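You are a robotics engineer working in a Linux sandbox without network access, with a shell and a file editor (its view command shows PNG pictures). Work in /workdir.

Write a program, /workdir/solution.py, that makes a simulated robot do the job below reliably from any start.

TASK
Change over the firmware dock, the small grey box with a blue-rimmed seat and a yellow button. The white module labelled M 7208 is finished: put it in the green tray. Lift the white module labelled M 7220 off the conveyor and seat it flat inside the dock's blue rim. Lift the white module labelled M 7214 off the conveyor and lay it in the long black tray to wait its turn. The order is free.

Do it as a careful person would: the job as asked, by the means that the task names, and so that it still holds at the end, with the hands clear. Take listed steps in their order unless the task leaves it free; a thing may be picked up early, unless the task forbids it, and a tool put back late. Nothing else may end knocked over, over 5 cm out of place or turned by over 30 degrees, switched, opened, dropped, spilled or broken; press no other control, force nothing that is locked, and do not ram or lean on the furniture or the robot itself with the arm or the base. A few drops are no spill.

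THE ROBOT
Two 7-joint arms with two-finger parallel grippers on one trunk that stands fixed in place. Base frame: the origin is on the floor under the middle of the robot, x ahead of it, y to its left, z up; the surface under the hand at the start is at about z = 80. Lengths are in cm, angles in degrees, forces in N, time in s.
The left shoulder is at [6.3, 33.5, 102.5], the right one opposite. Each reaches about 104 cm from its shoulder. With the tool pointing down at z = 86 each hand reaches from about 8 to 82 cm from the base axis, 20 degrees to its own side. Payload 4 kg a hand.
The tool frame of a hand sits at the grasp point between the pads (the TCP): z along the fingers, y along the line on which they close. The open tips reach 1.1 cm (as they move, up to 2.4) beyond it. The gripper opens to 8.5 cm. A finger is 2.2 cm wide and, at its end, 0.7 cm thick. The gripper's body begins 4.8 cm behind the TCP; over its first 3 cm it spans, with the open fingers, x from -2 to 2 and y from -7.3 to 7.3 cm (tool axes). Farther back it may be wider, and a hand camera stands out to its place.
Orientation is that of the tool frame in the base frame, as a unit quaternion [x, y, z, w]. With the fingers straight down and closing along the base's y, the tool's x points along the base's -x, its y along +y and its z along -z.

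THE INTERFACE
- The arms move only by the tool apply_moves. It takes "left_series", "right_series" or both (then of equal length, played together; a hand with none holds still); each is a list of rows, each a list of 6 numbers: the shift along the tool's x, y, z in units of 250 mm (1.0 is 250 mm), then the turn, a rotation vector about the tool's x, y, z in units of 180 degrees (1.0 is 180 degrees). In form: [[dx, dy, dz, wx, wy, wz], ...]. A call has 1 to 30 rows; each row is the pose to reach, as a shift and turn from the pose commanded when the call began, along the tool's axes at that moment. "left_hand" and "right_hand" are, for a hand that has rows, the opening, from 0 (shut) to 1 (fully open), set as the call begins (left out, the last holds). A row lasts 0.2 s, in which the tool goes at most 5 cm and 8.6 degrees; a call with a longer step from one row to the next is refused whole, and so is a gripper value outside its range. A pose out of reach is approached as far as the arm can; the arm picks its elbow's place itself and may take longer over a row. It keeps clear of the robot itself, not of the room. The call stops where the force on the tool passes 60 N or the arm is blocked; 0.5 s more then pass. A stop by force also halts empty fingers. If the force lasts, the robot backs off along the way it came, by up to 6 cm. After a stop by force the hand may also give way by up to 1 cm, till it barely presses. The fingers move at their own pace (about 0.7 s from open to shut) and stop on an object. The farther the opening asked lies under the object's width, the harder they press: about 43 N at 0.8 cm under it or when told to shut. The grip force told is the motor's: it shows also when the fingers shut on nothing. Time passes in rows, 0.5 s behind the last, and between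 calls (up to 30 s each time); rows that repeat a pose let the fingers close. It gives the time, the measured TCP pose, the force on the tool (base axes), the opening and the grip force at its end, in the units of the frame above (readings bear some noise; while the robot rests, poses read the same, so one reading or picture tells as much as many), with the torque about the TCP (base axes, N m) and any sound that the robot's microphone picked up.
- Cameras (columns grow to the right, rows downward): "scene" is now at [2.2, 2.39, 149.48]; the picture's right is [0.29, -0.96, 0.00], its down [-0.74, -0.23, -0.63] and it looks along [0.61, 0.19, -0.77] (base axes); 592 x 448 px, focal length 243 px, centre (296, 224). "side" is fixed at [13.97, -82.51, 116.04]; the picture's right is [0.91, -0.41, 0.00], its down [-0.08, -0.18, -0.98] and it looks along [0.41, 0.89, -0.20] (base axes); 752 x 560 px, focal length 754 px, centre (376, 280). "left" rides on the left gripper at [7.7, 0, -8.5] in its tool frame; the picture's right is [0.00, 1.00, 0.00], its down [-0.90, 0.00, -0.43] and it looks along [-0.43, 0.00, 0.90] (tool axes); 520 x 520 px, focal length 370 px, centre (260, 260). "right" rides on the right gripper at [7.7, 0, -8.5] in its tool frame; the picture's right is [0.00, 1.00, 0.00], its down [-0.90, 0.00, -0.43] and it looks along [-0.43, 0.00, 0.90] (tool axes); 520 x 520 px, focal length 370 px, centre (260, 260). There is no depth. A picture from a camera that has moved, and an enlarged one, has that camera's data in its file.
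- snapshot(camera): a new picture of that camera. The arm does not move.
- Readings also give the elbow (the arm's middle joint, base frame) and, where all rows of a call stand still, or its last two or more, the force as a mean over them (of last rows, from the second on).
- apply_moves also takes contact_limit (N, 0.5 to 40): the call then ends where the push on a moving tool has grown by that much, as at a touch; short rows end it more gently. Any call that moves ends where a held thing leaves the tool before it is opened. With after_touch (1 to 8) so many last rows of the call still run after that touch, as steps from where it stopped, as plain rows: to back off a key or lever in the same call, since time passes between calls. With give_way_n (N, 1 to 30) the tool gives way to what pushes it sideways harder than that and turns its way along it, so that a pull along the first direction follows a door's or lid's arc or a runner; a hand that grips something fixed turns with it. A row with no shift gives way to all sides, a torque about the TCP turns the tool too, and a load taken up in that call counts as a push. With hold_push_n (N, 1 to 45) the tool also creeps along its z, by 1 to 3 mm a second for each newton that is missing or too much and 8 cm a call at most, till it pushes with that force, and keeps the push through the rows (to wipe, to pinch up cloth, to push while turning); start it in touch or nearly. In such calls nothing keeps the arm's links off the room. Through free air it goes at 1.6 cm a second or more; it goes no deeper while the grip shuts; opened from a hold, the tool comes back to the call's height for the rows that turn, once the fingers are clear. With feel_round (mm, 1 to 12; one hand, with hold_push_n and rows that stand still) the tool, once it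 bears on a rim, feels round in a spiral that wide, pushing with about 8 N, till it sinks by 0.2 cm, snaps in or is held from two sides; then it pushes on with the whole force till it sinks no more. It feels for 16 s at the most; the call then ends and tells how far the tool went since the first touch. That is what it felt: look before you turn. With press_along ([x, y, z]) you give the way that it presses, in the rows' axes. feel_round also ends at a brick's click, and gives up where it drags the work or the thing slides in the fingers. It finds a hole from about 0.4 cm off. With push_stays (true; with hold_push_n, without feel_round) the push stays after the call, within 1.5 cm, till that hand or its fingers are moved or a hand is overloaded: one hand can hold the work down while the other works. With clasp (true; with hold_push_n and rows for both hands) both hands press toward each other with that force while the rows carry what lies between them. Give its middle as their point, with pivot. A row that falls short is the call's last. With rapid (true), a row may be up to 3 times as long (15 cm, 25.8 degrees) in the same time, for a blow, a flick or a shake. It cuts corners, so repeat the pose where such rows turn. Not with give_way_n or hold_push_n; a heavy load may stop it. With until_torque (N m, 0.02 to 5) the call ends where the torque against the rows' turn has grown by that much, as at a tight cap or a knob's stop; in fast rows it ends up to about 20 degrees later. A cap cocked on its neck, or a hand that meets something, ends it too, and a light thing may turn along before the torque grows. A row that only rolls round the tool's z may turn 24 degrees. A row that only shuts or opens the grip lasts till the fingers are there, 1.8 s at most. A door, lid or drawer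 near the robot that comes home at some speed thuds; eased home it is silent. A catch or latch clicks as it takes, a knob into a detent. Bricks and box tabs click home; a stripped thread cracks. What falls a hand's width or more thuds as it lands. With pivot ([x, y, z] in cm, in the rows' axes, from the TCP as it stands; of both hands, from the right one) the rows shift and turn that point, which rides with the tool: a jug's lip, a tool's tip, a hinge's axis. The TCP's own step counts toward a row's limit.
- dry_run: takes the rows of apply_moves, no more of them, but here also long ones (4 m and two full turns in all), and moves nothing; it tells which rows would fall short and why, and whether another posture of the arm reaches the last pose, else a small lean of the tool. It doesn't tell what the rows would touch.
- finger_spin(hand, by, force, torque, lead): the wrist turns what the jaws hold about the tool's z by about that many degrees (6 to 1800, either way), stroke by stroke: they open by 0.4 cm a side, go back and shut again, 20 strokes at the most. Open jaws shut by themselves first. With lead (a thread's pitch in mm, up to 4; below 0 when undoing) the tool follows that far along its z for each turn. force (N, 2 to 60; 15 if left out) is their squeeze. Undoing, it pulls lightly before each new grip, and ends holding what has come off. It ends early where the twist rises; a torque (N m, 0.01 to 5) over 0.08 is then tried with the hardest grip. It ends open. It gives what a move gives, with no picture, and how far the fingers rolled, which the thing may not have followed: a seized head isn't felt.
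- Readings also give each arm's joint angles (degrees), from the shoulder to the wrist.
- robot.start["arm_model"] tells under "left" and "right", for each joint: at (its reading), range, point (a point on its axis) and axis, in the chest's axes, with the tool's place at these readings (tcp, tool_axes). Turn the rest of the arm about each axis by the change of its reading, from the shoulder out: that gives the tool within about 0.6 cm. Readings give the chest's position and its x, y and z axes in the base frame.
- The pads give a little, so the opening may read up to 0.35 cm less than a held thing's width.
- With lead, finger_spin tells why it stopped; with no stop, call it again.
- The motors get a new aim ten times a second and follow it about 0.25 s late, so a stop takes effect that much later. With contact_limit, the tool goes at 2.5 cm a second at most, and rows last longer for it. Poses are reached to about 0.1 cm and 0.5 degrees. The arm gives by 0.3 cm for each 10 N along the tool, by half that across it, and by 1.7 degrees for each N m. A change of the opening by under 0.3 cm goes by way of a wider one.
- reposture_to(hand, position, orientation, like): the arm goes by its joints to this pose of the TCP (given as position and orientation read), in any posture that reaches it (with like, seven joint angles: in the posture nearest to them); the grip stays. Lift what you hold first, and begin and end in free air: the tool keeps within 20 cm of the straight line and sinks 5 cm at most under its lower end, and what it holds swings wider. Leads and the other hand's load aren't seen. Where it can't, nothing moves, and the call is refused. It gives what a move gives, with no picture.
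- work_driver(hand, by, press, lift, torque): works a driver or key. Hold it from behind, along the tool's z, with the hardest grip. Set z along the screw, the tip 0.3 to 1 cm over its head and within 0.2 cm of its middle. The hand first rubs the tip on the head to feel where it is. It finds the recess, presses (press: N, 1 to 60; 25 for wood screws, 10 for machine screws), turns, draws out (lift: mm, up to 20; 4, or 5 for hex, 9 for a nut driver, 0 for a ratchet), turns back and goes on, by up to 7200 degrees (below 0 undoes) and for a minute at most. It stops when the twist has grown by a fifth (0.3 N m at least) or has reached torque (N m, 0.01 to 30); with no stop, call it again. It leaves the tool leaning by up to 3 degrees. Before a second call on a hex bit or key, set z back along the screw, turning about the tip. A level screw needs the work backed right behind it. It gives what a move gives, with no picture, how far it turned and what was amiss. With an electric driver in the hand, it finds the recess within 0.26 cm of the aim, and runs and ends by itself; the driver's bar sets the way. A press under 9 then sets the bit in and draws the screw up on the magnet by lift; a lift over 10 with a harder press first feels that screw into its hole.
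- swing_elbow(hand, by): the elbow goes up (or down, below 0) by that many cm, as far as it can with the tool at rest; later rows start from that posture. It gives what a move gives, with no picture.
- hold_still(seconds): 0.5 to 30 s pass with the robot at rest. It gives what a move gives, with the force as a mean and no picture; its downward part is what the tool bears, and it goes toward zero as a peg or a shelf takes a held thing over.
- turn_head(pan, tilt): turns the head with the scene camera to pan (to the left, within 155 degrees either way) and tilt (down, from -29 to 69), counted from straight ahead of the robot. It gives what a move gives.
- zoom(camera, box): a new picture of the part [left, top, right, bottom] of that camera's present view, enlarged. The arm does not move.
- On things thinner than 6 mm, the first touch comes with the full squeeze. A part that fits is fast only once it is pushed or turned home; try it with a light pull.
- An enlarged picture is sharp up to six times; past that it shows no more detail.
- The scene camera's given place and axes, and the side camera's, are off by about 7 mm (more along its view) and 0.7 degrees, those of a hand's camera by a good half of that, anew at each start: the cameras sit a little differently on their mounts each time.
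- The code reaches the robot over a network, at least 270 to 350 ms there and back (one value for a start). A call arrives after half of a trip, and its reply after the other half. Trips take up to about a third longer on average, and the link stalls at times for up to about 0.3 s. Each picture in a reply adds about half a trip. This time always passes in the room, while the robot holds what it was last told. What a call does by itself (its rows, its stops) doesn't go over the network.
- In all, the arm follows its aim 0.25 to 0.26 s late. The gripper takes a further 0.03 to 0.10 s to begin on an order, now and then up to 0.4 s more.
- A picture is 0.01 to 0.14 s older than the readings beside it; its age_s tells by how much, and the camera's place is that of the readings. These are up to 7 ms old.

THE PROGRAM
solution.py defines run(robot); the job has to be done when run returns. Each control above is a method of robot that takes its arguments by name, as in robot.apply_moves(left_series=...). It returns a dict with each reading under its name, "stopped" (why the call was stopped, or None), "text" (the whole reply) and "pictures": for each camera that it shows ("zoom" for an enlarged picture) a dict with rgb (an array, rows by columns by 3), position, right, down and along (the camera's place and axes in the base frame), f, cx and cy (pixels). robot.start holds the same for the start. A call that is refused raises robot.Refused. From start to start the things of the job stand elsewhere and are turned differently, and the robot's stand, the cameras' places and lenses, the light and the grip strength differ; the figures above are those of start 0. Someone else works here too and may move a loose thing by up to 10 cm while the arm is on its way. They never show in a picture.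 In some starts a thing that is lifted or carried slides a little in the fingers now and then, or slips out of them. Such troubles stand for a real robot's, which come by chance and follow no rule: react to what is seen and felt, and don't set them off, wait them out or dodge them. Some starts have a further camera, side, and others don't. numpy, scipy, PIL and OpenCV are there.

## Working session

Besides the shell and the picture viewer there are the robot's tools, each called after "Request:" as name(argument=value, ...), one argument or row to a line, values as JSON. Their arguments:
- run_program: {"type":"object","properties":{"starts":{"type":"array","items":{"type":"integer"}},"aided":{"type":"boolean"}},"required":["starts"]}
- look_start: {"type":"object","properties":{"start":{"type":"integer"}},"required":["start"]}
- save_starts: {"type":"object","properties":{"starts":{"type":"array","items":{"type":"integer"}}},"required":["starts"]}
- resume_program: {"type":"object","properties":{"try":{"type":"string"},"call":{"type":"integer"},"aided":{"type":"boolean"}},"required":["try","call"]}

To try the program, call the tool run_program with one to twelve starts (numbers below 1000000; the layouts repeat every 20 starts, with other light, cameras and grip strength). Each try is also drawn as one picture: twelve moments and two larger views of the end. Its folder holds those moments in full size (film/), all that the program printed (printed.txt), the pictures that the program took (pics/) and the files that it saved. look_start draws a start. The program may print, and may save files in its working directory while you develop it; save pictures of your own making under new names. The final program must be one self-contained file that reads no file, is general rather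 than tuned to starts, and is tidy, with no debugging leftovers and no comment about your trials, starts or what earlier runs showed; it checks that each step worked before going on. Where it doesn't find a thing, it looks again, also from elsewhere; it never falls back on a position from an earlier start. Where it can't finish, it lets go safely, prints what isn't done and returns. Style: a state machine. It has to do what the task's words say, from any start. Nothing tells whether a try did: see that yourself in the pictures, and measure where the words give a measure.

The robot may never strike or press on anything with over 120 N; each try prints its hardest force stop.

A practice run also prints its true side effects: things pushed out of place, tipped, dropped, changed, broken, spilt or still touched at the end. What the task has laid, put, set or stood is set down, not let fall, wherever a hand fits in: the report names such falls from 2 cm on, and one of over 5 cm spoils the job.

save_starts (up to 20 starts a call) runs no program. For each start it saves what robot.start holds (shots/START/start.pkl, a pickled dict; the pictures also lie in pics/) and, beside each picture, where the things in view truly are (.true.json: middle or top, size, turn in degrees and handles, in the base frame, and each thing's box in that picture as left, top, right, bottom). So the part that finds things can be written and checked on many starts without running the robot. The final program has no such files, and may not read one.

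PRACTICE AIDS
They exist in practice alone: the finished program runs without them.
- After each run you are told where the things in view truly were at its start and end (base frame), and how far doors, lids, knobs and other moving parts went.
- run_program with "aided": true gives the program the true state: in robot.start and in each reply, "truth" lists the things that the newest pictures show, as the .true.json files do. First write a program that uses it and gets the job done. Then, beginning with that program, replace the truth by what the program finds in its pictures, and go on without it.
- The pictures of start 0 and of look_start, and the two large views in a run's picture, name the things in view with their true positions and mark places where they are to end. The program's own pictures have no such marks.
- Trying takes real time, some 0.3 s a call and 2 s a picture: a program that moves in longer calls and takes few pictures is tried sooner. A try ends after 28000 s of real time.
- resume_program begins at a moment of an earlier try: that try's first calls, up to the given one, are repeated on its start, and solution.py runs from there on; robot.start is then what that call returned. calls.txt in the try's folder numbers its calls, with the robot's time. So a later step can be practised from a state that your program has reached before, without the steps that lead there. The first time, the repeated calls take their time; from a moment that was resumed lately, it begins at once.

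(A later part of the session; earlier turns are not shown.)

Request:
run_program(
  starts=[60,42,41,43,44,45,46,47,48,50,51,52],
)

```text
start 60: the program ran to its end; ended at 217 s after 93 calls; force stops 0; side effects: none; picture: runs/006_start60/film.png
truly, at the start (base frame, cm): radio module middle [55.0, -25.5, 84.0], turned -90.0 degrees; green pass tray top [28.9, 41.4, 80.4], turned 75.0 degrees; radio module middle [89.9, -3.0, 91.5], turned -4.0 degrees; firmware dock seat top [55.0, -25.5, 82.5], turned -90.0 degrees; radio module middle [74.5, 18.0, 91.5], turned -10.0 degrees; black parts tray top [41.9, -11.4, 80.4], turned -174.0 degrees; parts tray middle [41.9, -11.4, 81.1], turned -174.0 degrees; firmware button middle [53.5, -34.5, 83.3], slid to -0.0 (shut 0.0, open 0.4); belt direction switch middle [52.8, 35.0, 88.6], turned to -25.0 degrees (shut -25.0, open 25.0); shuttle switch middle [60.3, 35.0, 88.6], turned to -25.0 degrees (shut -25.0, open 25.0)
truly, at the end (base frame, cm): radio module middle [28.9, 41.4, 81.9], turned -106.0 degrees; green pass tray top [28.9, 41.4, 80.4], turned 75.0 degrees; radio module middle [55.0, -25.5, 84.0], turned -89.0 degrees; firmware dock seat top [55.0, -25.5, 82.5], turned -90.0 degrees; radio module middle [41.8, -11.5, 81.9], turned -174.0 degrees; black parts tray top [41.9, -11.4, 80.4], turned -174.0 degrees; pass tray middle [28.9, 41.4, 81.2], turned 75.0 degrees; main switch middle [54.5, 53.5, 87.4], turned to 90.0 degrees (shut 0.0, open 90.0); kitchen scale tare button middle [51.4, 64.5, 81.9], slid to -0.0 (shut 0.0, open 0.2); belt start button middle [54.0, 46.5, 86.8], slid to -0.0 (shut 0.0, open 0.4)
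truly, parts that move: firmware button slides from 0 (shut) to 4 (open) mm: -0 at the start, -0 to -0 on the way, -0 at the end; belt direction switch turns from -25 (shut) to 25 (open) degrees: -25 at the start, -25 to -25 on the way, -25 at the end; shuttle switch turns from -25 (shut) to 25 (open) degrees: -25 at the start, -25 to -25 on the way, -25 at the end; main switch turns from 0 (shut) to 90 (open) degrees: 90 at the start, 90 to 90 on the way, 90 at the end; kitchen scale tare button slides from 0 (shut) to 2 (open) mm: -0 at the start, -0 to -0 on the way, -0 at the end; belt start button slides from 0 (shut) to 4 (open) mm: -0 at the start, -0 to -0 on the way, -0 at the end; test button slides from 0 (shut) to 4 (open) mm: -0 at the start, -0 to -0 on the way, -0 at the end; lid a lever turns from -25 (shut) to 25 (open) degrees: 25 at the start, 25 to 25 on the way, 25 at the end
M 7208 lies in the green tray.
M 7220 lies in the dock.
M 7214 lies in the black tray.
The changeover is done.

start 42: the program ran to its end; ended at 276 s after 122 calls; force stops 0; side effects: none; picture: runs/006_start42/film.png
truly, at the start (base frame, cm): radio module middle [60.0, -20.5, 84.0], turned -90.0 degrees; green pass tray top [42.2, 48.4, 80.4], turned -78.0 degrees; radio module middle [96.1, 14.6, 91.5], turned 139.0 degrees; firmware dock seat top [60.0, -20.5, 82.5], turned -90.0 degrees; radio module middle [75.3, 3.9, 91.5], turned 75.0 degrees; black parts tray top [54.1, 16.2, 80.4], turned -117.0 degrees; firmware button middle [58.5, -29.5, 83.3], slid to -0.0 (shut 0.0, open 0.4); belt direction switch middle [57.8, 40.0, 88.6], turned to -25.0 degrees (shut -25.0, open 25.0); parts tray middle [54.1, 16.2, 81.1], turned -117.0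 degrees; shuttle switch middle [65.3, 40.0, 88.6], turned to -25.0 degrees (shut -25.0, open 25.0); belt stop button middle [59.0, 46.0, 86.8], slid to -0.0 (shut 0.0, open 0.4); circuit board middle [75.6, -23.5, 86.1], turned -90.0 degrees; pass tray middle [42.2, 48.4, 81.2], turned -78.0 degrees
truly, at the end (base frame, cm): radio module middle [42.2, 48.5, 81.9], turned 102.0 degrees; green pass tray top [42.2, 48.4, 80.4], turned -78.0 degrees; radio module middle [60.1, -20.5, 84.0], turned -90.0 degrees; firmware dock seat top [60.0, -20.5, 82.5], turned -90.0 degrees; radio module middle [54.2, 16.1, 81.9], turned 73.0 degrees; black parts tray top [54.1, 16.2, 80.4], turned -117.0 degrees; pass tray middle [42.2, 48.4, 81.2], turned -78.0 degrees; main switch middle [59.5, 58.5, 87.4], turned to 90.0 degrees (shut 0.0, open 90.0)
truly, parts that move: firmware button slides from 0 (shut) to 4 (open) mm: -0 at the start, -0 to -0 on the way, -0 at the end; belt direction switch turns from -25 (shut) to 25 (open) degrees: -25 at the start, -25 to -25 on the way, -25 at the end; shuttle switch turns from -25 (shut) to 25 (open) degrees: -25 at the start, -25 to -25 on the way, -25 at the end; belt stop button slides from 0 (shut) to 4 (open) mm: -0 at the start, -0 to -0 on the way, -0 at the end; main switch turns from 0 (shut) to 90 (open) degrees: 90 at the start, 90 to 90 on the way, 90 at the end; test button slides from 0 (shut) to 4 (open) mm: -0 at the start, -0 to -0 on the way, -0 at the end; lid a lever turns from -25 (shut) to 25 (open) degrees: 25 at the start, 25 to 25 on the way, 25 at the end; lid b lever turns from -25 (shut) to 25 (open) degrees: 25 at the start, 25 to 25 on the way, 25 at the end
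M 7208 lies in the green tray.
M 7220 lies in the dock.
M 7214 lies in the black tray.
The changeover is done.

start 41: the program ran to its end; ended at 362 s after 243 calls; force stops 0; side effects: none; picture: runs/006_start41/film.png
truly, at the start (base frame, cm): radio module middle [55.0, -25.5, 84.0], turned -90.0 degrees; green pass tray top [39.1, 11.2, 80.4], turned -105.0 degrees; radio module middle [71.1, 3.0, 91.5], turned 98.0 degrees; firmware dock seat top [55.0, -25.5, 82.5], turned -90.0 degrees; radio module middle [91.0, 20.8, 91.5], turned -157.0 degrees; black parts tray top [33.0, -15.4, 80.4], turned 2.0 degrees; belt direction switch middle [52.8, 35.0, 88.6], turned to -25.0 degrees (shut -25.0, open 25.0); shuttle switch middle [60.3, 35.0, 88.6], turned to -25.0 degrees (shut -25.0, open 25.0); pass tray middle [39.1, 11.2, 81.2], turned -105.0 degrees; belt stop button middle [54.0, 41.0, 86.8], slid to -0.0 (shut 0.0, open 0.4); parts tray middle [33.0, -15.4, 81.1], turned 2.0 degrees; reset button middle [61.2, 41.0, 86.8], slid to -0.0 (shut 0.0, open 0.4); belt start button middle [54.0, 46.5, 86.8], slid to -0.0 (shut 0.0, open 0.4); belt speed dial middle [61.2, 46.5, 87.2], turned to 90.0 degrees (shut 0.0, open 180.0)
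truly, at the end (base frame, cm): radio module middle [39.1, 11.1, 81.9], turned 165.0 degrees; green pass tray top [39.1, 11.2, 80.4], turned -105.0 degrees; radio module middle [53.9, -5.6, 81.5], turned -61.0 degrees; firmware dock seat top [55.0, -25.5, 82.5], turned -90.0 degrees; radio module middle [29.2, -15.7, 81.9], turned 12.0 degrees; black parts tray top [33.0, -15.4, 80.4], turned 2.0 degrees; main switch middle [54.5, 53.5, 87.4], turned to 90.0 degrees (shut 0.0, open 90.0); belt start button middle [54.0, 46.5, 86.8], slid to -0.0 (shut 0.0, open 0.4)
truly, parts that move: belt direction switch turns from -25 (shut) to 25 (open) degrees: -25 at the start, -25 to -25 on the way, -25 at the end; shuttle switch turns from -25 (shut) to 25 (open) degrees: -25 at the start, -25 to -25 on the way, -25 at the end; belt stop button slides from 0 (shut) to 4 (open) mm: -0 at the start, -0 to -0 on the way, -0 at the end; reset button slides from 0 (shut) to 4 (open) mm: -0 at the start, -0 to -0 on the way, -0 at the end; belt start button slides from 0 (shut) to 4 (open) mm: -0 at the start, -0 to -0 on the way, -0 at the end; belt speed dial turns from 0 (shut) to 180 (open) degrees: 90 at the start, 90 to 90 on the way, 90 at the end; main switch turns from 0 (shut) to 90 (open) degrees: 90 at the start, 90 to 90 on the way, 90 at the end; firmware button slides from 0 (shut) to 4 (open) mm: -0 at the start, -0 to -0 on the way, -0 at the end
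M 7208 lies in the green tray.
Setback: it found no way there; nothing moved
Setback: it found no way there; nothing moved
Setback: it found no way there; nothing moved
Setback: it found no way there; nothing moved
Setback: it found no way there; nothing moved
Setback: it found no way there; nothing moved
Setback: it found no way there; nothing moved
Setback: it found no way there; nothing moved
Setback: it found no way there; nothing moved
Setback: it found no way there; nothing moved
Setback: it found no way there; nothing moved
Setback: it found no way there; nothing moved
Setback: it found no way there; nothing moved
Setback: it found no way there; nothing moved
Setback: it found no way there; nothing moved
Setback: the right hand fell short of its way
Setback: the right hand fell short of its way
Setback: the right hand fell short of its way
Setback: the right hand fell short of its way
Setback: the right hand fell short of its way
Setback: the right hand fell short of its way
Setback: it found no way there; nothing moved
M 7214 lies in the black tray.
Not done: M 7220 is not in the dock, as it took too many tries.

start 43: the program ran to its end; ended at 294 s after 136 calls; force stops 0; side effects: none; picture: runs/006_start43/film.png
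truly, at the start (base frame, cm): radio module middle [60.0, -40.5, 84.0], turned -90.0 degrees; green pass tray top [34.0, 30.8, 80.4], turned 126.0 degrees; radio module middle [76.6, -0.5, 91.5], turned -156.0 degrees; firmware dock seat top [60.0, -40.5, 82.5], turned -90.0 degrees; radio module middle [92.8, -0.3, 91.5], turned 135.0 degrees; black parts tray top [36.9, -33.4, 80.4], turned 93.0 degrees; belt direction switch middle [57.8, 20.0, 88.6], turned to -25.0 degrees (shut -25.0, open 25.0); belt stop button middle [59.0, 26.0, 86.8], slid to -0.0 (shut 0.0, open 0.4); shuttle switch middle [65.3, 20.0, 88.6], turned to -25.0 degrees (shut -25.0, open 25.0); pass tray middle [34.0, 30.8, 81.2], turned 126.0 degrees; parts tray middle [36.9, -33.4, 81.1], turned 93.0 degrees; belt start button middle [59.0, 31.5, 86.8], slid to -0.0 (shut 0.0, open 0.4)
truly, at the end (base frame, cm): radio module middle [34.0, 30.8, 81.9], turned 126.0 degrees; green pass tray top [34.0, 30.8, 80.4], turned 126.0 degrees; radio module middle [60.0, -40.6, 84.0], turned -90.0 degrees; firmware dock seat top [60.0, -40.5, 82.5], turned -90.0 degrees; radio module middle [37.1, -36.7, 81.9], turned 83.0 degrees; black parts tray top [36.9, -33.4, 80.4], turned 93.0 degrees
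truly, parts that move: belt direction switch turns from -25 (shut) to 25 (open) degrees: -25 at the start, -25 to -25 on the way, -25 at the end; belt stop button slides from 0 (shut) to 4 (open) mm: -0 at the start, -0 to -0 on the way, -0 at the end; shuttle switch turns from -25 (shut) to 25 (open) degrees: -25 at the start, -25 to -25 on the way, -25 at the end; belt start button slides from 0 (shut) to 4 (open) mm: -0 at the start, -0 to -0 on the way, -0 at the end; firmware button slides from 0 (shut) to 4 (open) mm: -0 at the start, -0 to -0 on the way, -0 at the end; test button slides from 0 (shut) to 4 (open) mm: -0 at the start, -0 to -0 on the way, -0 at the end; lid a lever turns from -25 (shut) to 25 (open) degrees: 25 at the start, 25 to 25 on the way, 25 at the end; main switch turns from 0 (shut) to 90 (open) degrees: 90 at the start, 90 to 90 on the way, 90 at the end
Setback: the module is not to be seen in the fingers
Setback: the module is not to be seen in the fingers
M 7208 lies in the green tray.
M 7220 lies in the dock.
M 7214 lies in the black tray.
The changeover is done.

start 44: the program ran to its end; ended at 208 s after 92 calls; force stops 0; side effects: none; picture: runs/006_start44/film.png
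truly, at the start (base frame, cm): radio module middle [55.0, -25.5, 84.0], turned -90.0 degrees; green pass tray top [31.5, 21.1, 80.4], turned 56.0 degrees; radio module middle [86.5, -1.0, 91.5], turned -167.0 degrees; firmware dock seat top [55.0, -25.5, 82.5], turned -90.0 degrees; radio module middle [79.9, 10.8, 91.5], turned 154.0 degrees; black parts tray top [38.3, -5.3, 80.4], turned -88.0 degrees; firmware button middle [53.5, -34.5, 83.3], slid to -0.0 (shut 0.0, open 0.4); pass tray middle [31.5, 21.1, 81.2], turned 56.0 degrees; parts tray middle [38.3, -5.3, 81.1], turned -88.0 degrees; belt direction switch middle [52.8, 35.0, 88.6], turned to -25.0 degrees (shut -25.0, open 25.0); circuit board middle [70.8, -28.5, 86.1], turned -90.0 degrees; shuttle switch middle [60.3, 35.0, 88.6], turned to -25.0 degrees (shut -25.0, open 25.0)
truly, at the end (base frame, cm): radio module middle [31.5, 21.1, 81.9], turned -33.0 degrees; green pass tray top [31.5, 21.1, 80.4], turned 56.0 degrees; radio module middle [55.0, -25.6, 84.0], turned -90.0 degrees; firmware dock seat top [55.0, -25.5, 82.5], turned -90.0 degrees; radio module middle [38.4, -5.3, 81.9], turned 93.0 degrees; black parts tray top [38.3, -5.3, 80.4], turned -88.0 degrees; main switch middle [54.5, 53.5, 87.4], turned to 90.0 degrees (shut 0.0, open 90.0); belt start button middle [54.0, 46.5, 86.8], slid to -0.0 (shut 0.0, open 0.4)
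truly, parts that move: firmware button slides from 0 (shut) to 4 (open) mm: -0 at the start, -0 to -0 on the way, -0 at the end; belt direction switch turns from -25 (shut) to 25 (open) degrees: -25 at the start, -25 to -25 on the way, -25 at the end; shuttle switch turns from -25 (shut) to 25 (open) degrees: -25 at the start, -25 to -25 on the way, -25 at the end; main switch turns from 0 (shut) to 90 (open) degrees: 90 at the start, 90 to 90 on the way, 90 at the end; belt start button slides from 0 (shut) to 4 (open) mm: -0 at the start, -0 to -0 on the way, -0 at the end; test button slides from 0 (shut) to 4 (open) mm: -0 at the start, -0 to -0 on the way, -0 at the end; lid a lever turns from -25 (shut) to 25 (open) degrees: 25 at the start, 25 to 25 on the way, 25 at the end; lid b lever turns from -25 (shut) to 25 (open) degrees: 25 at the start, 25 to 25 on the way, 25 at the end
M 7208 lies in the green tray.
M 7220 lies in the dock.
M 7214 lies in the black tray.
The changeover is done.

start 45: the program ran to its end; ended at 276 s after 124 calls; force stops 0; side effects: none; picture: runs/006_start45/film.png
truly, at the start (base frame, cm): radio module middle [55.0, -25.5, 84.0], turned -90.0 degrees; green pass tray top [28.6, 38.1, 80.4], turned -132.0 degrees; radio module middle [82.2, 20.0, 91.5], turned -74.0 degrees; firmware dock seat top [55.0, -25.5, 82.5], turned -90.0 degrees; radio module middle [81.3, 3.2, 91.5], turned -143.0 degrees; black parts tray top [42.8, -12.1, 80.5], turned 78.0 degrees; parts tray middle [42.8, -12.1, 81.2], turned 78.0 degrees; firmware button middle [53.5, -34.5, 83.3], slid to -0.0 (shut 0.0, open 0.4); belt direction switch middle [52.8, 35.0, 88.6], turned to -25.0 degrees (shut -25.0, open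 25.0); circuit board middle [74.8, -28.5, 86.1], turned -90.0 degrees; pass tray middle [28.6, 38.1, 81.2], turned -132.0 degrees; shuttle switch middle [60.3, 35.0, 88.6], turned to -25.0 degrees (shut -25.0, open 25.0); circuit board middle [78.3, -28.5, 86.1], turned -90.0 degrees; belt stop button middle [54.0, 41.0, 86.8], slid to -0.0 (shut 0.0, open 0.4)
truly, at the end (base frame, cm): radio module middle [28.1, 37.5, 81.9], turned -42.0 degrees; green pass tray top [28.6, 38.1, 80.4], turned -132.0 degrees; radio module middle [55.0, -25.6, 84.0], turned -89.0 degrees; firmware dock seat top [55.0, -25.5, 82.5], turned -90.0 degrees; radio module middle [44.3, -5.8, 82.0], turned -101.0 degrees; black parts tray top [42.8, -12.1, 80.5], turned 78.0 degrees; pass tray middle [28.6, 38.1, 81.2], turned -132.0 degrees; main switch middle [54.5, 53.5, 87.4], turned to 90.0 degrees (shut 0.0, open 90.0); kitchen scale tare button middle [51.4, 64.5, 81.9], slid to -0.0 (shut 0.0, open 0.2); belt start button middle [54.0, 46.5, 86.8], slid to -0.0 (shut 0.0, open 0.4)
truly, parts that move: firmware button slides from 0 (shut) to 4 (open) mm: -0 at the start, -0 to -0 on the way, -0 at the end; belt direction switch turns from -25 (shut) to 25 (open) degrees: -25 at the start, -25 to -25 on the way, -25 at the end; shuttle switch turns from -25 (shut) to 25 (open) degrees: -25 at the start, -25 to -25 on the way, -25 at the end; belt stop button slides from 0 (shut) to 4 (open) mm: -0 at the start, -0 to -0 on the way, -0 at the end; main switch turns from 0 (shut) to 90 (open) degrees: 90 at the start, 90 to 90 on the way, 90 at the end; kitchen scale tare button slides from 0 (shut) to 2 (open) mm: -0 at the start, -0 to -0 on the way, -0 at the end; belt start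 button slides from 0 (shut) to 4 (open) mm: -0 at the start, -0 to -0 on the way, -0 at the end; test button slides from 0 (shut) to 4 (open) mm: -0 at the start, -0 to -0 on the way, -0 at the end
M 7208 lies in the green tray.
M 7220 lies in the dock.
M 7214 lies in the black tray.
The changeover is done.

start 46: the program ran to its end; ended at 114 s after 40 calls; force stops 0; side effects: none; picture: runs/006_start46/film.png
truly, at the start (base frame, cm): radio module middle [55.0, -25.5, 84.0], turned -90.0 degrees; green pass tray top [27.3, 20.5, 80.4], turned 123.0 degrees; radio module middle [80.2, -4.5, 91.5], turned -7.0 degrees; firmware dock seat top [55.0, -25.5, 82.5], turned -90.0 degrees; radio module middle [82.9, 6.2, 91.5], turned 152.0 degrees; black parts tray top [33.4, -9.4, 80.4], turned 3.0 degrees; parts tray middle [33.4, -9.4, 81.1], turned 3.0 degrees; firmware button middle [53.5, -34.5, 83.3], slid to -0.0 (shut 0.0, open 0.4); pass tray middle [27.3, 20.5, 81.2], turned 123.0 degrees; belt direction switch middle [52.8, 35.0, 88.6], turned to -25.0 degrees (shut -25.0, open 25.0); circuit board middle [71.6, -28.5, 86.1], turned -90.0 degrees; shuttle switch middle [60.3, 35.0, 88.6], turned to -25.0 degrees (shut -25.0, open 25.0); circuit board middle [75.1, -28.5, 86.1], turned -90.0 degrees
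truly, at the end (base frame, cm): radio module middle [27.3, 20.5, 81.9], turned -56.0 degrees; green pass tray top [27.3, 20.5, 80.4], turned 123.0 degrees; radio module middle [80.2, -4.5, 91.5], turned -7.0 degrees; firmware dock seat top [55.0, -25.5, 82.5], turned -90.0 degrees; radio module middle [82.9, 6.2, 91.5], turned 152.0 degrees; black parts tray top [33.4, -9.4, 80.4], turned 3.0 degrees; main switch middle [54.5, 53.5, 87.4], turned to 90.0 degrees (shut 0.0, open 90.0); belt start button middle [54.0, 46.5, 86.8], slid to -0.0 (shut 0.0, open 0.4)
truly, parts that move: firmware button slides from 0 (shut) to 4 (open) mm: -0 at the start, -0 to -0 on the way, -0 at the end; belt direction switch turns from -25 (shut) to 25 (open) degrees: -25 at the start, -25 to -25 on the way, -25 at the end; shuttle switch turns from -25 (shut) to 25 (open) degrees: -25 at the start, -25 to -25 on the way, -25 at the end; main switch turns from 0 (shut) to 90 (open) degrees: 90 at the start, 90 to 90 on the way, 90 at the end; belt start button slides from 0 (shut) to 4 (open) mm: -0 at the start, -0 to -0 on the way, -0 at the end; test button slides from 0 (shut) to 4 (open) mm: -0 at the start, -0 to -0 on the way, -0 at the end; lid a lever turns from -25 (shut) to 25 (open) degrees: 25 at the start, 25 to 25 on the way, 25 at the end; lid b lever turns from -25 (shut) to 25 (open) degrees: 25 at the start, 25 to 25 on the way, 25 at the end
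M 7208 lies in the green tray.
Not done: M 7220 is not in the dock, as no way was found to move it.
Not done: M 7214 is not in the black tray, as no way was found to move it.

start 47: the program ran to its end; ended at 387 s after 142 calls; force stops 0; side effects: none; picture: runs/006_start47/film.png
truly, at the start (base frame, cm): radio module middle [55.0, -25.5, 84.0], turned -90.0 degrees; green pass tray top [31.0, 33.1, 80.4], turned -3.0 degrees; radio module middle [69.7, -1.6, 91.5], turned -78.0 degrees; firmware dock seat top [55.0, -25.5, 82.5], turned -90.0 degrees; radio module middle [82.7, 5.9, 91.5], turned 173.0 degrees; black parts tray top [50.1, 2.2, 80.4], turned -84.0 degrees; belt direction switch middle [52.8, 35.0, 88.6], turned to -25.0 degrees (shut -25.0, open 25.0); shuttle switch middle [60.3, 35.0, 88.6], turned to -25.0 degrees (shut -25.0, open 25.0); belt stop button middle [54.0, 41.0, 86.8], slid to -0.0 (shut 0.0, open 0.4); parts tray middle [50.1, 2.2, 81.1], turned -84.0 degrees; pass tray middle [31.0, 33.1, 81.2], turned -3.0 degrees; reset button middle [61.2, 41.0, 86.8], slid to -0.0 (shut 0.0, open 0.4); belt start button middle [54.0, 46.5, 86.8], slid to -0.0 (shut 0.0, open 0.4); firmware button middle [53.5, -34.5, 83.3], slid to -0.0 (shut 0.0, open 0.4); belt speed dial middle [61.2, 46.5, 87.2], turned to 90.0 degrees (shut 0.0, open 180.0)
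truly, at the end (base frame, cm): radio module middle [31.7, 33.2, 81.9], turned -93.0 degrees; green pass tray top [31.0, 33.1, 80.4], turned -3.0 degrees; radio module middle [55.1, -25.5, 84.0], turned -90.0 degrees; firmware dock seat top [55.0, -25.5, 82.5], turned -90.0 degrees; radio module middle [49.7, 2.0, 81.9], turned 97.0 degrees; black parts tray top [50.1, 2.2, 80.4], turned -84.0 degrees; main switch middle [54.5, 53.5, 87.4], turned to 90.0 degrees (shut 0.0, open 90.0); pass tray middle [31.0, 33.1, 81.2], turned -3.0 degrees; belt start button middle [54.0, 46.5, 86.8], slid to -0.0 (shut 0.0, open 0.4)
truly, parts that move: belt direction switch turns from -25 (shut) to 25 (open) degrees: -25 at the start, -25 to -25 on the way, -25 at the end; shuttle switch turns from -25 (shut) to 25 (open) degrees: -25 at the start, -25 to -25 on the way, -25 at the end; belt stop button slides from 0 (shut) to 4 (open) mm: -0 at the start, -0 to -0 on the way, -0 at the end; reset button slides from 0 (shut) to 4 (open) mm: -0 at the start, -0 to -0 on the way, -0 at the end; belt start button slides from 0 (shut) to 4 (open) mm: -0 at the start, -0 to -0 on the way, -0 at the end; firmware button slides from 0 (shut) to 4 (open) mm: -0 at the start, -0 to -0 on the way, -0 at the end; belt speed dial turns from 0 (shut) to 180 (open) degrees: 90 at the start, 90 to 90 on the way, 90 at the end; main switch turns from 0 (shut) to 90 (open) degrees: 90 at the start, 90 to 90 on the way, 90 at the end
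M 7208 lies in the green tray.
Setback: the fingers did not shut on the module
Setback: the fingers did not shut on the module
M 7220 lies in the dock.
M 7214 lies in the black tray.
The changeover is done.

start 48: the program ran to its end; ended at 249 s after 102 calls; force stops 0; side effects: none; picture: runs/006_start48/film.png
truly, at the start (base frame, cm): radio module middle [60.0, -25.5, 84.0], turned -90.0 degrees; green pass tray top [36.1, 51.7, 80.4], turned -40.0 degrees; radio module middle [80.3, 8.6, 91.5], turned -94.0 degrees; firmware dock seat top [60.0, -25.5, 82.5], turned -90.0 degrees; radio module middle [85.6, 20.9, 91.5], turned -16.0 degrees; black parts tray top [41.5, -2.4, 80.4], turned -177.0 degrees; belt direction switch middle [57.8, 35.0, 88.6], turned to -25.0 degrees (shut -25.0, open 25.0); parts tray middle [41.5, -2.4, 81.1], turned -177.0 degrees; belt stop button middle [59.0, 41.0, 86.8], slid to -0.0 (shut 0.0, open 0.4); shuttle switch middle [65.3, 35.0, 88.6], turned to -25.0 degrees (shut -25.0, open 25.0); belt start button middle [59.0, 46.5, 86.8], slid to -0.0 (shut 0.0, open 0.4)
truly, at the end (base frame, cm): radio module middle [36.1, 51.6, 81.9], turned 140.0 degrees; green pass tray top [36.1, 51.7, 80.4], turned -40.0 degrees; radio module middle [60.0, -25.6, 84.0], turned -90.0 degrees; firmware dock seat top [60.0, -25.5, 82.5], turned -90.0 degrees; radio module middle [47.9, -2.0, 81.9], turned 3.0 degrees; black parts tray top [41.5, -2.4, 80.4], turned -177.0 degrees; pass tray middle [36.1, 51.7, 81.2], turned -40.0 degrees
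truly, parts that move: belt direction switch turns from -25 (shut) to 25 (open) degrees: -25 at the start, -25 to -25 on the way, -25 at the end; belt stop button slides from 0 (shut) to 4 (open) mm: -0 at the start, -0 to -0 on the way, -0 at the end; shuttle switch turns from -25 (shut) to 25 (open) degrees: -25 at the start, -25 to -25 on the way, -25 at the end; belt start button slides from 0 (shut) to 4 (open) mm: -0 at the start, -0 to -0 on the way, -0 at the end; firmware button slides from 0 (shut) to 4 (open) mm: -0 at the start, -0 to -0 on the way, -0 at the end; test button slides from 0 (shut) to 4 (open) mm: -0 at the start, -0 to -0 on the way, -0 at the end; main switch turns from 0 (shut) to 90 (open) degrees: 90 at the start, 90 to 90 on the way, 90 at the end; reset button slides from 0 (shut) to 4 (open) mm: -0 at the start, -0 to -0 on the way, -0 at the end
M 7208 lies in the green tray.
M 7220 lies in the dock.
M 7214 lies in the black tray.
The changeover is done.

start 50: the program ran to its end; ended at 348 s after 150 calls; force stops 0; side effects: none; picture: runs/006_start50/film.png
truly, at the start (base frame, cm): radio module middle [55.0, -25.5, 84.0], turned -90.0 degrees; green pass tray top [30.0, 46.2, 80.4], turned 175.0 degrees; radio module middle [77.1, 15.9, 91.5], turned 100.0 degrees; firmware dock seat top [55.0, -25.5, 82.5], turned -90.0 degrees; radio module middle [91.9, 9.9, 91.5], turned -44.0 degrees; black parts tray top [56.4, 10.9, 80.4], turned 172.0 degrees; firmware button middle [53.5, -34.5, 83.3], slid to -0.0 (shut 0.0, open 0.4); belt direction switch middle [52.8, 35.0, 88.6], turned to -25.0 degrees (shut -25.0, open 25.0); parts tray middle [56.4, 10.9, 81.1], turned 172.0 degrees; circuit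 board middle [74.6, -28.5, 86.1], turned -90.0 degrees; shuttle switch middle [60.3, 35.0, 88.6], turned to -25.0 degrees (shut -25.0, open 25.0); belt stop button middle [54.0, 41.0, 86.8], slid to -0.0 (shut 0.0, open 0.4)
truly, at the end (base frame, cm): radio module middle [30.1, 46.1, 81.9], turned -95.0 degrees; green pass tray top [30.0, 46.2, 80.4], turned 175.0 degrees; radio module middle [55.0, -25.5, 84.0], turned -89.0 degrees; firmware dock seat top [55.0, -25.5, 82.5], turned -90.0 degrees; radio module middle [50.2, 11.9, 81.9], turned 82.0 degrees; black parts tray top [56.4, 10.9, 80.4], turned 172.0 degrees; pass tray middle [30.0, 46.2, 81.2], turned 175.0 degrees; main switch middle [54.5, 53.5, 87.4], turned to 90.0 degrees (shut 0.0, open 90.0); kitchen scale tare button middle [51.4, 64.5, 81.9], slid to -0.0 (shut 0.0, open 0.2); belt start button middle [54.0, 46.5, 86.8], slid to -0.0 (shut 0.0, open 0.4)
truly, parts that move: firmware button slides from 0 (shut) to 4 (open) mm: -0 at the start, -0 to -0 on the way, -0 at the end; belt direction switch turns from -25 (shut) to 25 (open) degrees: -25 at the start, -25 to -25 on the way, -25 at the end; shuttle switch turns from -25 (shut) to 25 (open) degrees: -25 at the start, -25 to -25 on the way, -25 at the end; belt stop button slides from 0 (shut) to 4 (open) mm: -0 at the start, -0 to -0 on the way, -0 at the end; main switch turns from 0 (shut) to 90 (open) degrees: 90 at the start, 90 to 90 on the way, 90 at the end; kitchen scale tare button slides from 0 (shut) to 2 (open) mm: -0 at the start, -0 to -0 on the way, -0 at the end; belt start button slides from 0 (shut) to 4 (open) mm: -0 at the start, -0 to -0 on the way, -0 at the end; test button slides from 0 (shut) to 4 (open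) mm: -0 at the start, -0 to -0 on the way, -0 at the end
M 7208 lies in the green tray.
Setback: the module has slipped out of the fingers
Setback: the module has slipped out of the fingers
M 7220 lies in the dock.
M 7214 lies in the black tray.
The changeover is done.

start 51: the program ran to its end; ended at 151 s after 63 calls; force stops 0; side effects: none; picture: runs/006_start51/film.png
truly, at the start (base frame, cm): radio module middle [55.0, -25.5, 84.0], turned -90.0 degrees; green pass tray top [33.0, 37.5, 80.4], turned 109.0 degrees; radio module middle [70.9, 1.7, 91.5], turned -114.0 degrees; firmware dock seat top [55.0, -25.5, 82.5], turned -90.0 degrees; radio module middle [83.7, 2.8, 91.5], turned 38.0 degrees; black parts tray top [40.8, 0.2, 80.4], turned 174.0 degrees; belt direction switch middle [52.8, 35.0, 88.6], turned to -25.0 degrees (shut -25.0, open 25.0); parts tray middle [40.8, 0.2, 81.1], turned 174.0 degrees; firmware button middle [53.5, -34.5, 83.3], slid to -0.0 (shut 0.0, open 0.4); shuttle switch middle [60.3, 35.0, 88.6], turned to -25.0 degrees (shut -25.0, open 25.0); belt stop button middle [54.0, 41.0, 86.8], slid to -0.0 (shut 0.0, open 0.4); pass tray middle [33.0, 37.5, 81.2], turned 109.0 degrees; reset button middle [61.2, 41.0, 86.8], slid to -0.0 (shut 0.0, open 0.4); belt start button middle [54.0, 46.5, 86.8], slid to -0.0 (shut 0.0, open 0.4); circuit board middle [73.3, -28.5, 86.1], turned -90.0 degrees; belt speed dial middle [61.2, 46.5, 87.2], turned to 90.0 degrees (shut 0.0, open 180.0)
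truly, at the end (base frame, cm): radio module middle [33.0, 37.6, 81.9], turned -70.0 degrees; green pass tray top [33.0, 37.5, 80.4], turned 109.0 degrees; radio module middle [54.9, -25.5, 84.0], turned -90.0 degrees; firmware dock seat top [55.0, -25.5, 82.5], turned -90.0 degrees; radio module middle [83.7, 2.8, 91.5], turned 38.0 degrees; black parts tray top [40.8, 0.2, 80.4], turned 174.0 degrees; pass tray middle [33.0, 37.5, 81.2], turned 109.0 degrees; main switch middle [54.5, 53.5, 87.4], turned to 90.0 degrees (shut 0.0, open 90.0); belt start button middle [54.0, 46.5, 86.8], slid to -0.0 (shut 0.0, open 0.4)
truly, parts that move: belt direction switch turns from -25 (shut) to 25 (open) degrees: -25 at the start, -25 to -25 on the way, -25 at the end; firmware button slides from 0 (shut) to 4 (open) mm: -0 at the start, -0 to -0 on the way, -0 at the end; shuttle switch turns from -25 (shut) to 25 (open) degrees: -25 at the start, -25 to -25 on the way, -25 at the end; belt stop button slides from 0 (shut) to 4 (open) mm: -0 at the start, -0 to -0 on the way, -0 at the end; reset button slides from 0 (shut) to 4 (open) mm: -0 at the start, -0 to -0 on the way, -0 at the end; belt start button slides from 0 (shut) to 4 (open) mm: -0 at the start, -0 to -0 on the way, -0 at the end; belt speed dial turns from 0 (shut) to 180 (open) degrees: 90 at the start, 90 to 90 on the way, 90 at the end; main switch turns from 0 (shut) to 90 (open) degrees: 90 at the start, 90 to 90 on the way, 90 at the end
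M 7208 lies in the green tray.
M 7220 lies in the dock.
Not done: M 7214 is not in the black tray, as no way was found to move it.

start 52: the program ran to its end; ended at 275 s after 131 calls; force stops 0; side effects: none; picture: runs/006_start52/film.png
truly, at the start (base frame, cm): radio module middle [60.0, -40.5, 84.0], turned -90.0 degrees; green pass tray top [38.8, 29.1, 80.4], turned -117.0 degrees; radio module middle [80.4, -13.9, 91.5], turned 65.0 degrees; firmware dock seat top [60.0, -40.5, 82.5], turned -90.0 degrees; radio module middle [86.5, -0.8, 91.5], turned 25.0 degrees; black parts tray top [47.6, -13.0, 80.4], turned -14.0 degrees; belt direction switch middle [57.8, 20.0, 88.6], turned to -25.0 degrees (shut -25.0, open 25.0); shuttle switch middle [65.3, 20.0, 88.6], turned to -25.0 degrees (shut -25.0, open 25.0); belt stop button middle [59.0, 26.0, 86.8], slid to -0.0 (shut 0.0, open 0.4); belt start button middle [59.0, 31.5, 86.8], slid to -0.0 (shut 0.0, open 0.4); reset button middle [66.2, 26.0, 86.8], slid to -0.0 (shut 0.0, open 0.4); pass tray middle [38.8, 29.1, 81.2], turned -117.0 degrees; parts tray middle [47.6, -13.0, 81.1], turned -14.0 degrees; belt speed dial middle [66.2, 31.5, 87.2], turned to 90.0 degrees (shut 0.0, open 180.0); main switch middle [59.5, 38.5, 87.4], turned to 90.0 degrees (shut 0.0, open 90.0); emergency stop button middle [68.5, 38.5, 88.9], slid to 0.0 (shut 0.0, open 0.8)
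truly, at the end (base frame, cm): radio module middle [38.7, 29.0, 81.9], turned 63.0 degrees; green pass tray top [38.8, 29.1, 80.4], turned -117.0 degrees; radio module middle [60.1, -40.6, 84.0], turned -89.0 degrees; firmware dock seat top [60.0, -40.5, 82.5], turned -90.0 degrees; radio module middle [53.8, -14.6, 81.9], turned -24.0 degrees; black parts tray top [47.6, -13.0, 80.4], turned -14.0 degrees
truly, parts that move: belt direction switch turns from -25 (shut) to 25 (open) degrees: -25 at the start, -25 to -25 on the way, -25 at the end; shuttle switch turns from -25 (shut) to 25 (open) degrees: -25 at the start, -25 to -25 on the way, -25 at the end; belt stop button slides from 0 (shut) to 4 (open) mm: -0 at the start, -0 to -0 on the way, -0 at the end; belt start button slides from 0 (shut) to 4 (open) mm: -0 at the start, -0 to -0 on the way, -0 at the end; reset button slides from 0 (shut) to 4 (open) mm: -0 at the start, -0 to -0 on the way, -0 at the end; belt speed dial turns from 0 (shut) to 180 (open) degrees: 90 at the start, 90 to 90 on the way, 90 at the end; main switch turns from 0 (shut) to 90 (open) degrees: 90 at the start, 90 to 90 on the way, 90 at the end; emergency stop button slides from 0 (shut) to 8 (open) mm: 0 at the start, 0 to 0 on the way, 0 at the end
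M 7208 lies in the green tray.
M 7220 lies in the dock.
M 7214 lies in the black tray.
The changeover is done.
```

```bash
cd /workdir; grep -v "face fit" runs/006_start46/trace.txt | cut -c1-210 | grep -v "^   \[" | tail -22; echo; grep -v "face fit" runs/006_start51/trace.txt | cut -c1-210 | grep -v "^   \[" | grep -n "sight_mod\|make_plan\|sight_holder dock"
```

```text
   plan_placement green tray module (27.23 20.60 81.90 yaw -56.6 tilt 0.0) tool [124.  -1.  26.] 0.0s
== set_down 7208 green tray
   find_again (28.46 18.41 91.13 yaw -56.6 tilt 0.5) expected (28.44 18.45 91.07 yaw -56.5 tilt 0.1) 0.2s
   sight_holder green tray (np.float64(9.5), np.float64(9.0), np.float64(0.0)) (27.23 20.53 0.00 yaw -57.0 tilt 0.0) 1.0s
   plan_placement green tray module (27.23 20.53 81.90 yaw -57.0 tilt 0.0) tool [123.  -1.  26.] 0.0s
   find_again (27.22 20.55 81.84 yaw -57.0 tilt 1.0) expected (27.24 20.53 81.87 yaw -56.9 tilt 0.4) 0.2s
== release 7208 green tray
== verify 7208 green tray
   sight_modules {'7208': '(27.21 20.56 81.90 yaw -56.7 tilt 0.0)'} 1.5s
   sight_holder green tray (np.float64(21.5), np.float64(11.0), np.float64(0.0)) (27.23 20.53 0.00 yaw -57.0 tilt 0.0) 1.7s
M 7208 lies in the green tray.
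== choose 7208 green tray
   make_plan none 6.6s
   make_plan none 5.3s
== choose 7220 green tray
   make_plan none 4.2s
== choose 7214 green tray
== final_check 7214 green tray
   sight_modules {'7208': '(27.21 20.56 81.90 yaw -56.7 tilt 0.0)'} 1.2s
== finish 7208 green tray
Not done: M 7220 is not in the dock, as no way was found to move it.
Not done: M 7214 is not in the black tray, as no way was found to move it.

5:   sight_holder dock (np.float64(14.0), np.float64(22.0), np.float64(0.0)) (53.34 -23.51 0.00 yaw -89.7 tilt 0.0) 1.2s
8:   sight_modules {'7208': '(53.25 -23.35 84.00 yaw -90.2 tilt 0.0)'} 1.3s
9:   sight_modules {'7214': '(83.93 4.35 89.64 yaw 38.1 tilt 1.1)', '7220': '(69.00 3.09 91.50 yaw -114.8 tilt 0.0)'} 3.3s
12:   sight_holder dock (np.float64(14.0), np.float64(22.0), np.float64(0.0)) (54.96 -25.43 0.00 yaw -90.1 tilt 0.0) 0.4s
14:   make_plan 7208->green tray right cost 3.4 at [ 53.25 -24.07  86.09] [90.  0. 25.] w 7.7 skew 0 2.8s
16:   sight_modules {'7208': '(54.95 -25.44 84.00 yaw -90.3 tilt 0.0)'} 1.4s
17:   make_plan 7208->green tray right cost 3.4 at [ 54.94 -26.15  86.09] [90.  0. 25.] w 7.7 skew 0 3.4s
33:   sight_modules {'7208': '(32.87 37.72 81.90 yaw -70.6 tilt 0.0)'} 1.2s
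37:   make_plan 7220->dock right cost 9.1 at [69.39  3.42 93.58] [60.  8. 25.] w 8.5 skew -5 7.7s
39:   sight_modules {'7220': '(70.84 1.81 91.50 yaw -114.3 tilt 0.0)'} 1.9s
40:   make_plan 7220->dock right cost 3.8 at [71.04  2.26 93.59] [66.  0. 25.] w 7.7 skew 0 1.3s
52:   sight_modules {'7220': '(54.85 -25.41 84.00 yaw -90.4 tilt 0.0)'} 0.7s
55:   make_plan none 3.9s
58:   sight_modules {'7208': '(32.87 37.72 81.90 yaw -70.6 tilt 0.0)'} 1.1s
59:   sight_modules {'7220': '(54.85 -25.41 84.00 yaw -90.4 tilt 0.0)'} 0.9s
```

```bash
cd /workdir; grep -v "face fit" runs/006_start41/trace.txt | cut -c1-250 | awk '/M 7208 lies/{f=1} f' | head -75
```

```text
M 7208 lies in the green tray.
== choose 7208 green tray
   make_plan 7220->dock right cost 6.1 at [70.94  2.   93.54] [92.  0. 45.] w 8.5 skew -5 4.7s
== approach 7220 green tray
   [37] dry_run t=87.7 every row is in reach
   [38] apply_moves t=98.8 right n=10 [55.16  4.59 97.87] [38.9 -0.  22.5] w=7.74 F=[0.4, 0.3, 0.3] j=[ 17  34 -33  82  26  48 -17] e=138 
   [39] apply_moves t=101.7 right n=10 [ 70.96  -2.31 101.35] [92.3  0.3 45.3] w=7.74 F=[-0.1, 0.1, -0.2] j=[ -7  67 -68  36  18  78  68] e=119 
   [40] swing_elbow t=104.4 right n=0 [ 71.01  -2.27 101.35] [92.2  0.3 45.1] w=7.74 F=[0.1, 1.2, 0.8] j=[  0  59 -27  37 -22  79  82] e=125 
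   [41] snapshot t=104.4 right 
   sight_modules {'7220': '(71.06 2.94 91.50 yaw 97.8 tilt 0.0)'} 1.2s
   make_plan 7220->dock right cost 5.5 at [71.24  1.67 93.54] [93.  0. 45.] w 8.5 skew -5 2.8s
== grasp 7220 green tray
   [42] apply_moves t=110.3 right n=1 [ 71.5   -2.61 101.82] [92.7 -0.2 45. ] w=7.74 F=[-0.3, -0.4, -0.2] j=[  1  60 -27  34 -22  81  82] e=124 
   [43] apply_moves t=111.6 right n=1 [ 71.5   -2.63 101.82] [92.7 -0.2 45. ] w=8.52 F=[-0.3, 0.0, -0.3] j=[  0  60 -27  34 -22  80  82] e=124 
   [44] apply_moves t=113.4 right n=4 [71.24  1.86 97.23] [92.7 -0.2 45. ] w=8.52 F=[0.1, 0.6, 0.7] j=[  4  62 -26  38 -22  73  83] e=122 
   [45] apply_moves t=116.1 right n=8 [71.26  1.45 94.53] [92.6 -0.  45.1] w=8.52 F=[0.9, -0.8, 1.2] j=[  3  63 -27  41 -22  70  85] e=122 stopped in row 8 (right hand): the force on the tool changed by as much as was asked; the commanded pose now li
   [46] snapshot t=116.1 right 
   find_again None expected (71.06 2.94 91.50 yaw 97.8 tilt 0.0) 0.1s
   [47] apply_moves t=119.3 right n=8 [ 71.4   -2.53 102.74] [92.7  0.2 45. ] w=8.52 F=[-0.2, -1.0, -0.7] j=[  1  60 -27  32 -21  82  81] e=124 
== approach 7220 green tray
   [48] apply_moves t=120.6 right n=1 [ 71.48  -2.61 101.75] [92.7  0.1 45.1] w=8.52 F=[0.1, -1.0, 0.3] j=[  0  60 -27  34 -21  81  82] e=123 
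   [49] snapshot t=120.6 right 
   sight_modules {'7220': '(73.32 -2.28 91.50 yaw 97.9 tilt 0.0)'} 1.1s
   make_plan 7220->dock right cost 6.2 at [73.5  -3.55 93.54] [88.  0. 45.] w 8.5 skew -10 4.4s
== grasp 7220 green tray
   [50] apply_moves t=128.2 right n=2 [ 73.46  -7.96 101.91] [88.3 -0.2 44.7] w=8.52 F=[0.3, -0.8, 0.3] j=[ -4  60 -27  34 -22  81  82] e=124 
   [51] apply_moves t=130.0 right n=4 [73.55 -3.33 96.92] [87.7  0.1 45.1] w=8.52 F=[-0.1, 0.1, 0.8] j=[ -1  62 -27  40 -22  72  83] e=123 
   [52] apply_moves t=132.3 right n=7 [73.56 -3.57 93.51] [87.5 -0.  45.1] w=8.52 F=[-0.1, 1.1, 0.2] j=[ -2  63 -27  43 -22  68  86] e=122 
   [53] snapshot t=132.3 right 
   find_again (73.28 -2.27 91.55 yaw 97.9 tilt 0.3) expected (73.32 -2.28 91.50 yaw 97.9 tilt 0.0) 0.3s
   [54] apply_moves t=134.7 right n=1 [73.51 -3.55 93.57] [88.3  0.  45.1] w=6.68 F=[-1.2, -0.7, 0.3] j=[ -2  63 -27  42 -22  69  86] e=122 
   [55] apply_moves t=137.2 right n=8 [ 73.27  -7.94 101.87] [88.2 -0.1 45. ] w=6.68 F=[-0.1, 0.0, -0.8] j=[ -4  59 -27  35 -21  80  82] e=125 
== carry 7220 dock
   [56] snapshot t=137.2 right 
   find_again (73.14 -6.60 99.69 yaw 97.6 tilt 0.7) expected (73.31 -6.65 99.83 yaw 88.2 tilt 0.1) 0.2s
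   plan_placement dock module (54.93 -25.55 84.00 yaw -89.8 tilt 0.0) tool [-99.   0.  44.] 0.0s
== set_down 7220 dock
   [57] dry_run t=137.2 right hand would fall short: row 27, 28, 29, 30 (row 27: joint 6 at its end (1 is at the shoulder); short by 0.2 cm and 124.0 degrees; another posture of the arm reaches the last pose)
   [58] dry_run t=137.2 right hand would fall short: row 26, 27, 28, 29, 30 (row 26: joint 6 at its end (1 is at the shoulder); short by 0.2 cm and 129.0 degrees; another posture of the arm reaches the last pose)
   [59] dry_run t=137.2 right hand would fall short: row 25, 26, 27, 28, 29, 30 (row 25: joint 6 at its end (1 is at the shoulder); short by 0.3 cm and 131.0 degrees; another posture of the arm reaches the last pose)
   [60] dry_run t=137.2 right hand would fall short: row 28, 29, 30 (row 28: joint 6 at its end (1 is at the shoulder); short by 2.0 cm and 118.0 degrees; another posture of the arm reaches the last pose)
   [61] apply_moves t=141.4 right n=3 [ 73.22  -7.8  107.89] [88.3  0.  45.1] w=6.68 F=[-0.4, 0.0, -0.6] j=[ -2  59 -27  23 -21  90  76] e=124 
Setback: it found no way there; nothing moved
== recover 7220 dock
   [62] hold_still t=143.2 
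   [63] apply_moves t=144.8 right n=3 [ 71.75  -7.9  110.94] [88.2 -0.1 45. ] w=6.68 F=[0.1, -0.1, -2.5] j=[ -2  56 -27  24 -21  91  74] e=126 
== carry 7220 dock
   [64] snapshot t=144.8 right 
   find_again (71.64 -6.59 108.82 yaw 97.6 tilt 0.9) expected (71.62 -6.56 108.76 yaw 97.6 tilt 0.7) 0.3s
   plan_placement dock module (54.93 -25.55 84.00 yaw -89.8 tilt 0.0) tool [-99.   0.  44.] 0.0s
== set_down 7220 dock
   [65] dry_run t=144.8 right hand would fall short: row 28, 29, 30 (row 28: joint 5, 6 at its end (1 is at the shoulder); short by 0.2 cm and 117.0 degrees; another posture of the arm reaches the last pose)
   [66] dry_run t=144.8 right hand would fall short: row 28, 29, 30 (row 28: joint 6 at its end (1 is at the shoulder); short by 0.5 cm and 113.0 degrees; another posture of the arm reaches the last pose)
   [67] dry_run t=144.8 right hand would fall short: row 27, 28, 29, 30 (row 27: joint 6 at its end (1 is at the shoulder); short by 0.3 cm and 125.0 degrees; another posture of the arm reaches the last pose)
   [68] dry_run t=144.8 right hand would fall short: row 26, 27, 28, 29, 30 (row 26: joint 6 at its end (1 is at the shoulder); short by 0.2 cm and 130.0 degrees; another posture of the arm reaches the last pose)
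Setback: it found no way there; nothing moved
== recover 7220 dock
   [69] hold_still t=149.3 
   [70] apply_moves t=150.8 right n=3 [ 70.35  -8.07 113.88] [88.1 -0.  45. ] w=6.68 F=[-0.6, -0.3, -0.7] j=[ -2  54 -27  24 -22  93  72] e=128 
== carry 7220 dock
   [71] snapshot t=150.8 right 
   find_again (70.18 -6.71 111.76 yaw 97.5 tilt 0.7) expected (70.24 -6.76 111.76 yaw 97.5 tilt 0.9) 0.2s
   plan_placement dock module (54.93 -25.55 84.00 yaw -89.8 tilt 0.0) tool [-99.   0.  44.] 0.0s
== set_down 7220 dock
   [72] dry_run t=150.8 right hand would fall short: row 28, 29, 30 (row 28: joint 5, 6 at its end (1 is at the shoulder); short by 0.2 cm and 117.0 degrees; another posture of the arm reaches the last pose)
   [73] dry_run t=150.8 right hand would fall short: row 28, 29, 30 (row 28: joint 5, 6 at its end (1 is at the shoulder); short by 0.4 cm and 113.0 degrees; another posture of the arm reaches the last pose)
   [74] dry_run t=150.8 right hand would fall short: row 27, 28, 29, 30 (row 27: joint 6 at its end (1 is at the shoulder); short by 0.3 cm and 125.0 degrees; another posture of the arm reaches the last pose)
   [75] dry_run t=150.8 right hand would fall short: row 26, 27, 28, 29, 30 (row 26: joint 6 at its end (1 is at the shoulder); short by 0.2 cm and 130.0 degrees; another posture of the arm reaches the last pose)
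Setback: it found no way there; nothing moved
== recover 7220 dock
   [76] hold_still t=155.1 
   [77] apply_moves t=156.6 right n=3 [ 68.68  -8.1  117.04] [88.1 -0.  45. ] w=6.68 F=[-0.3, -0.8, -1.4] j=[ -3  51 -28  24 -22  95  70] e=129 
== carry 7220 dock
   [78] snapshot t=156.6 right 
   find_again (68.50 -6.72 114.89 yaw 97.5 tilt 0.5) expected (68.51 -6.74 114.92 yaw 97.5 tilt 0.7) 0.2s
```

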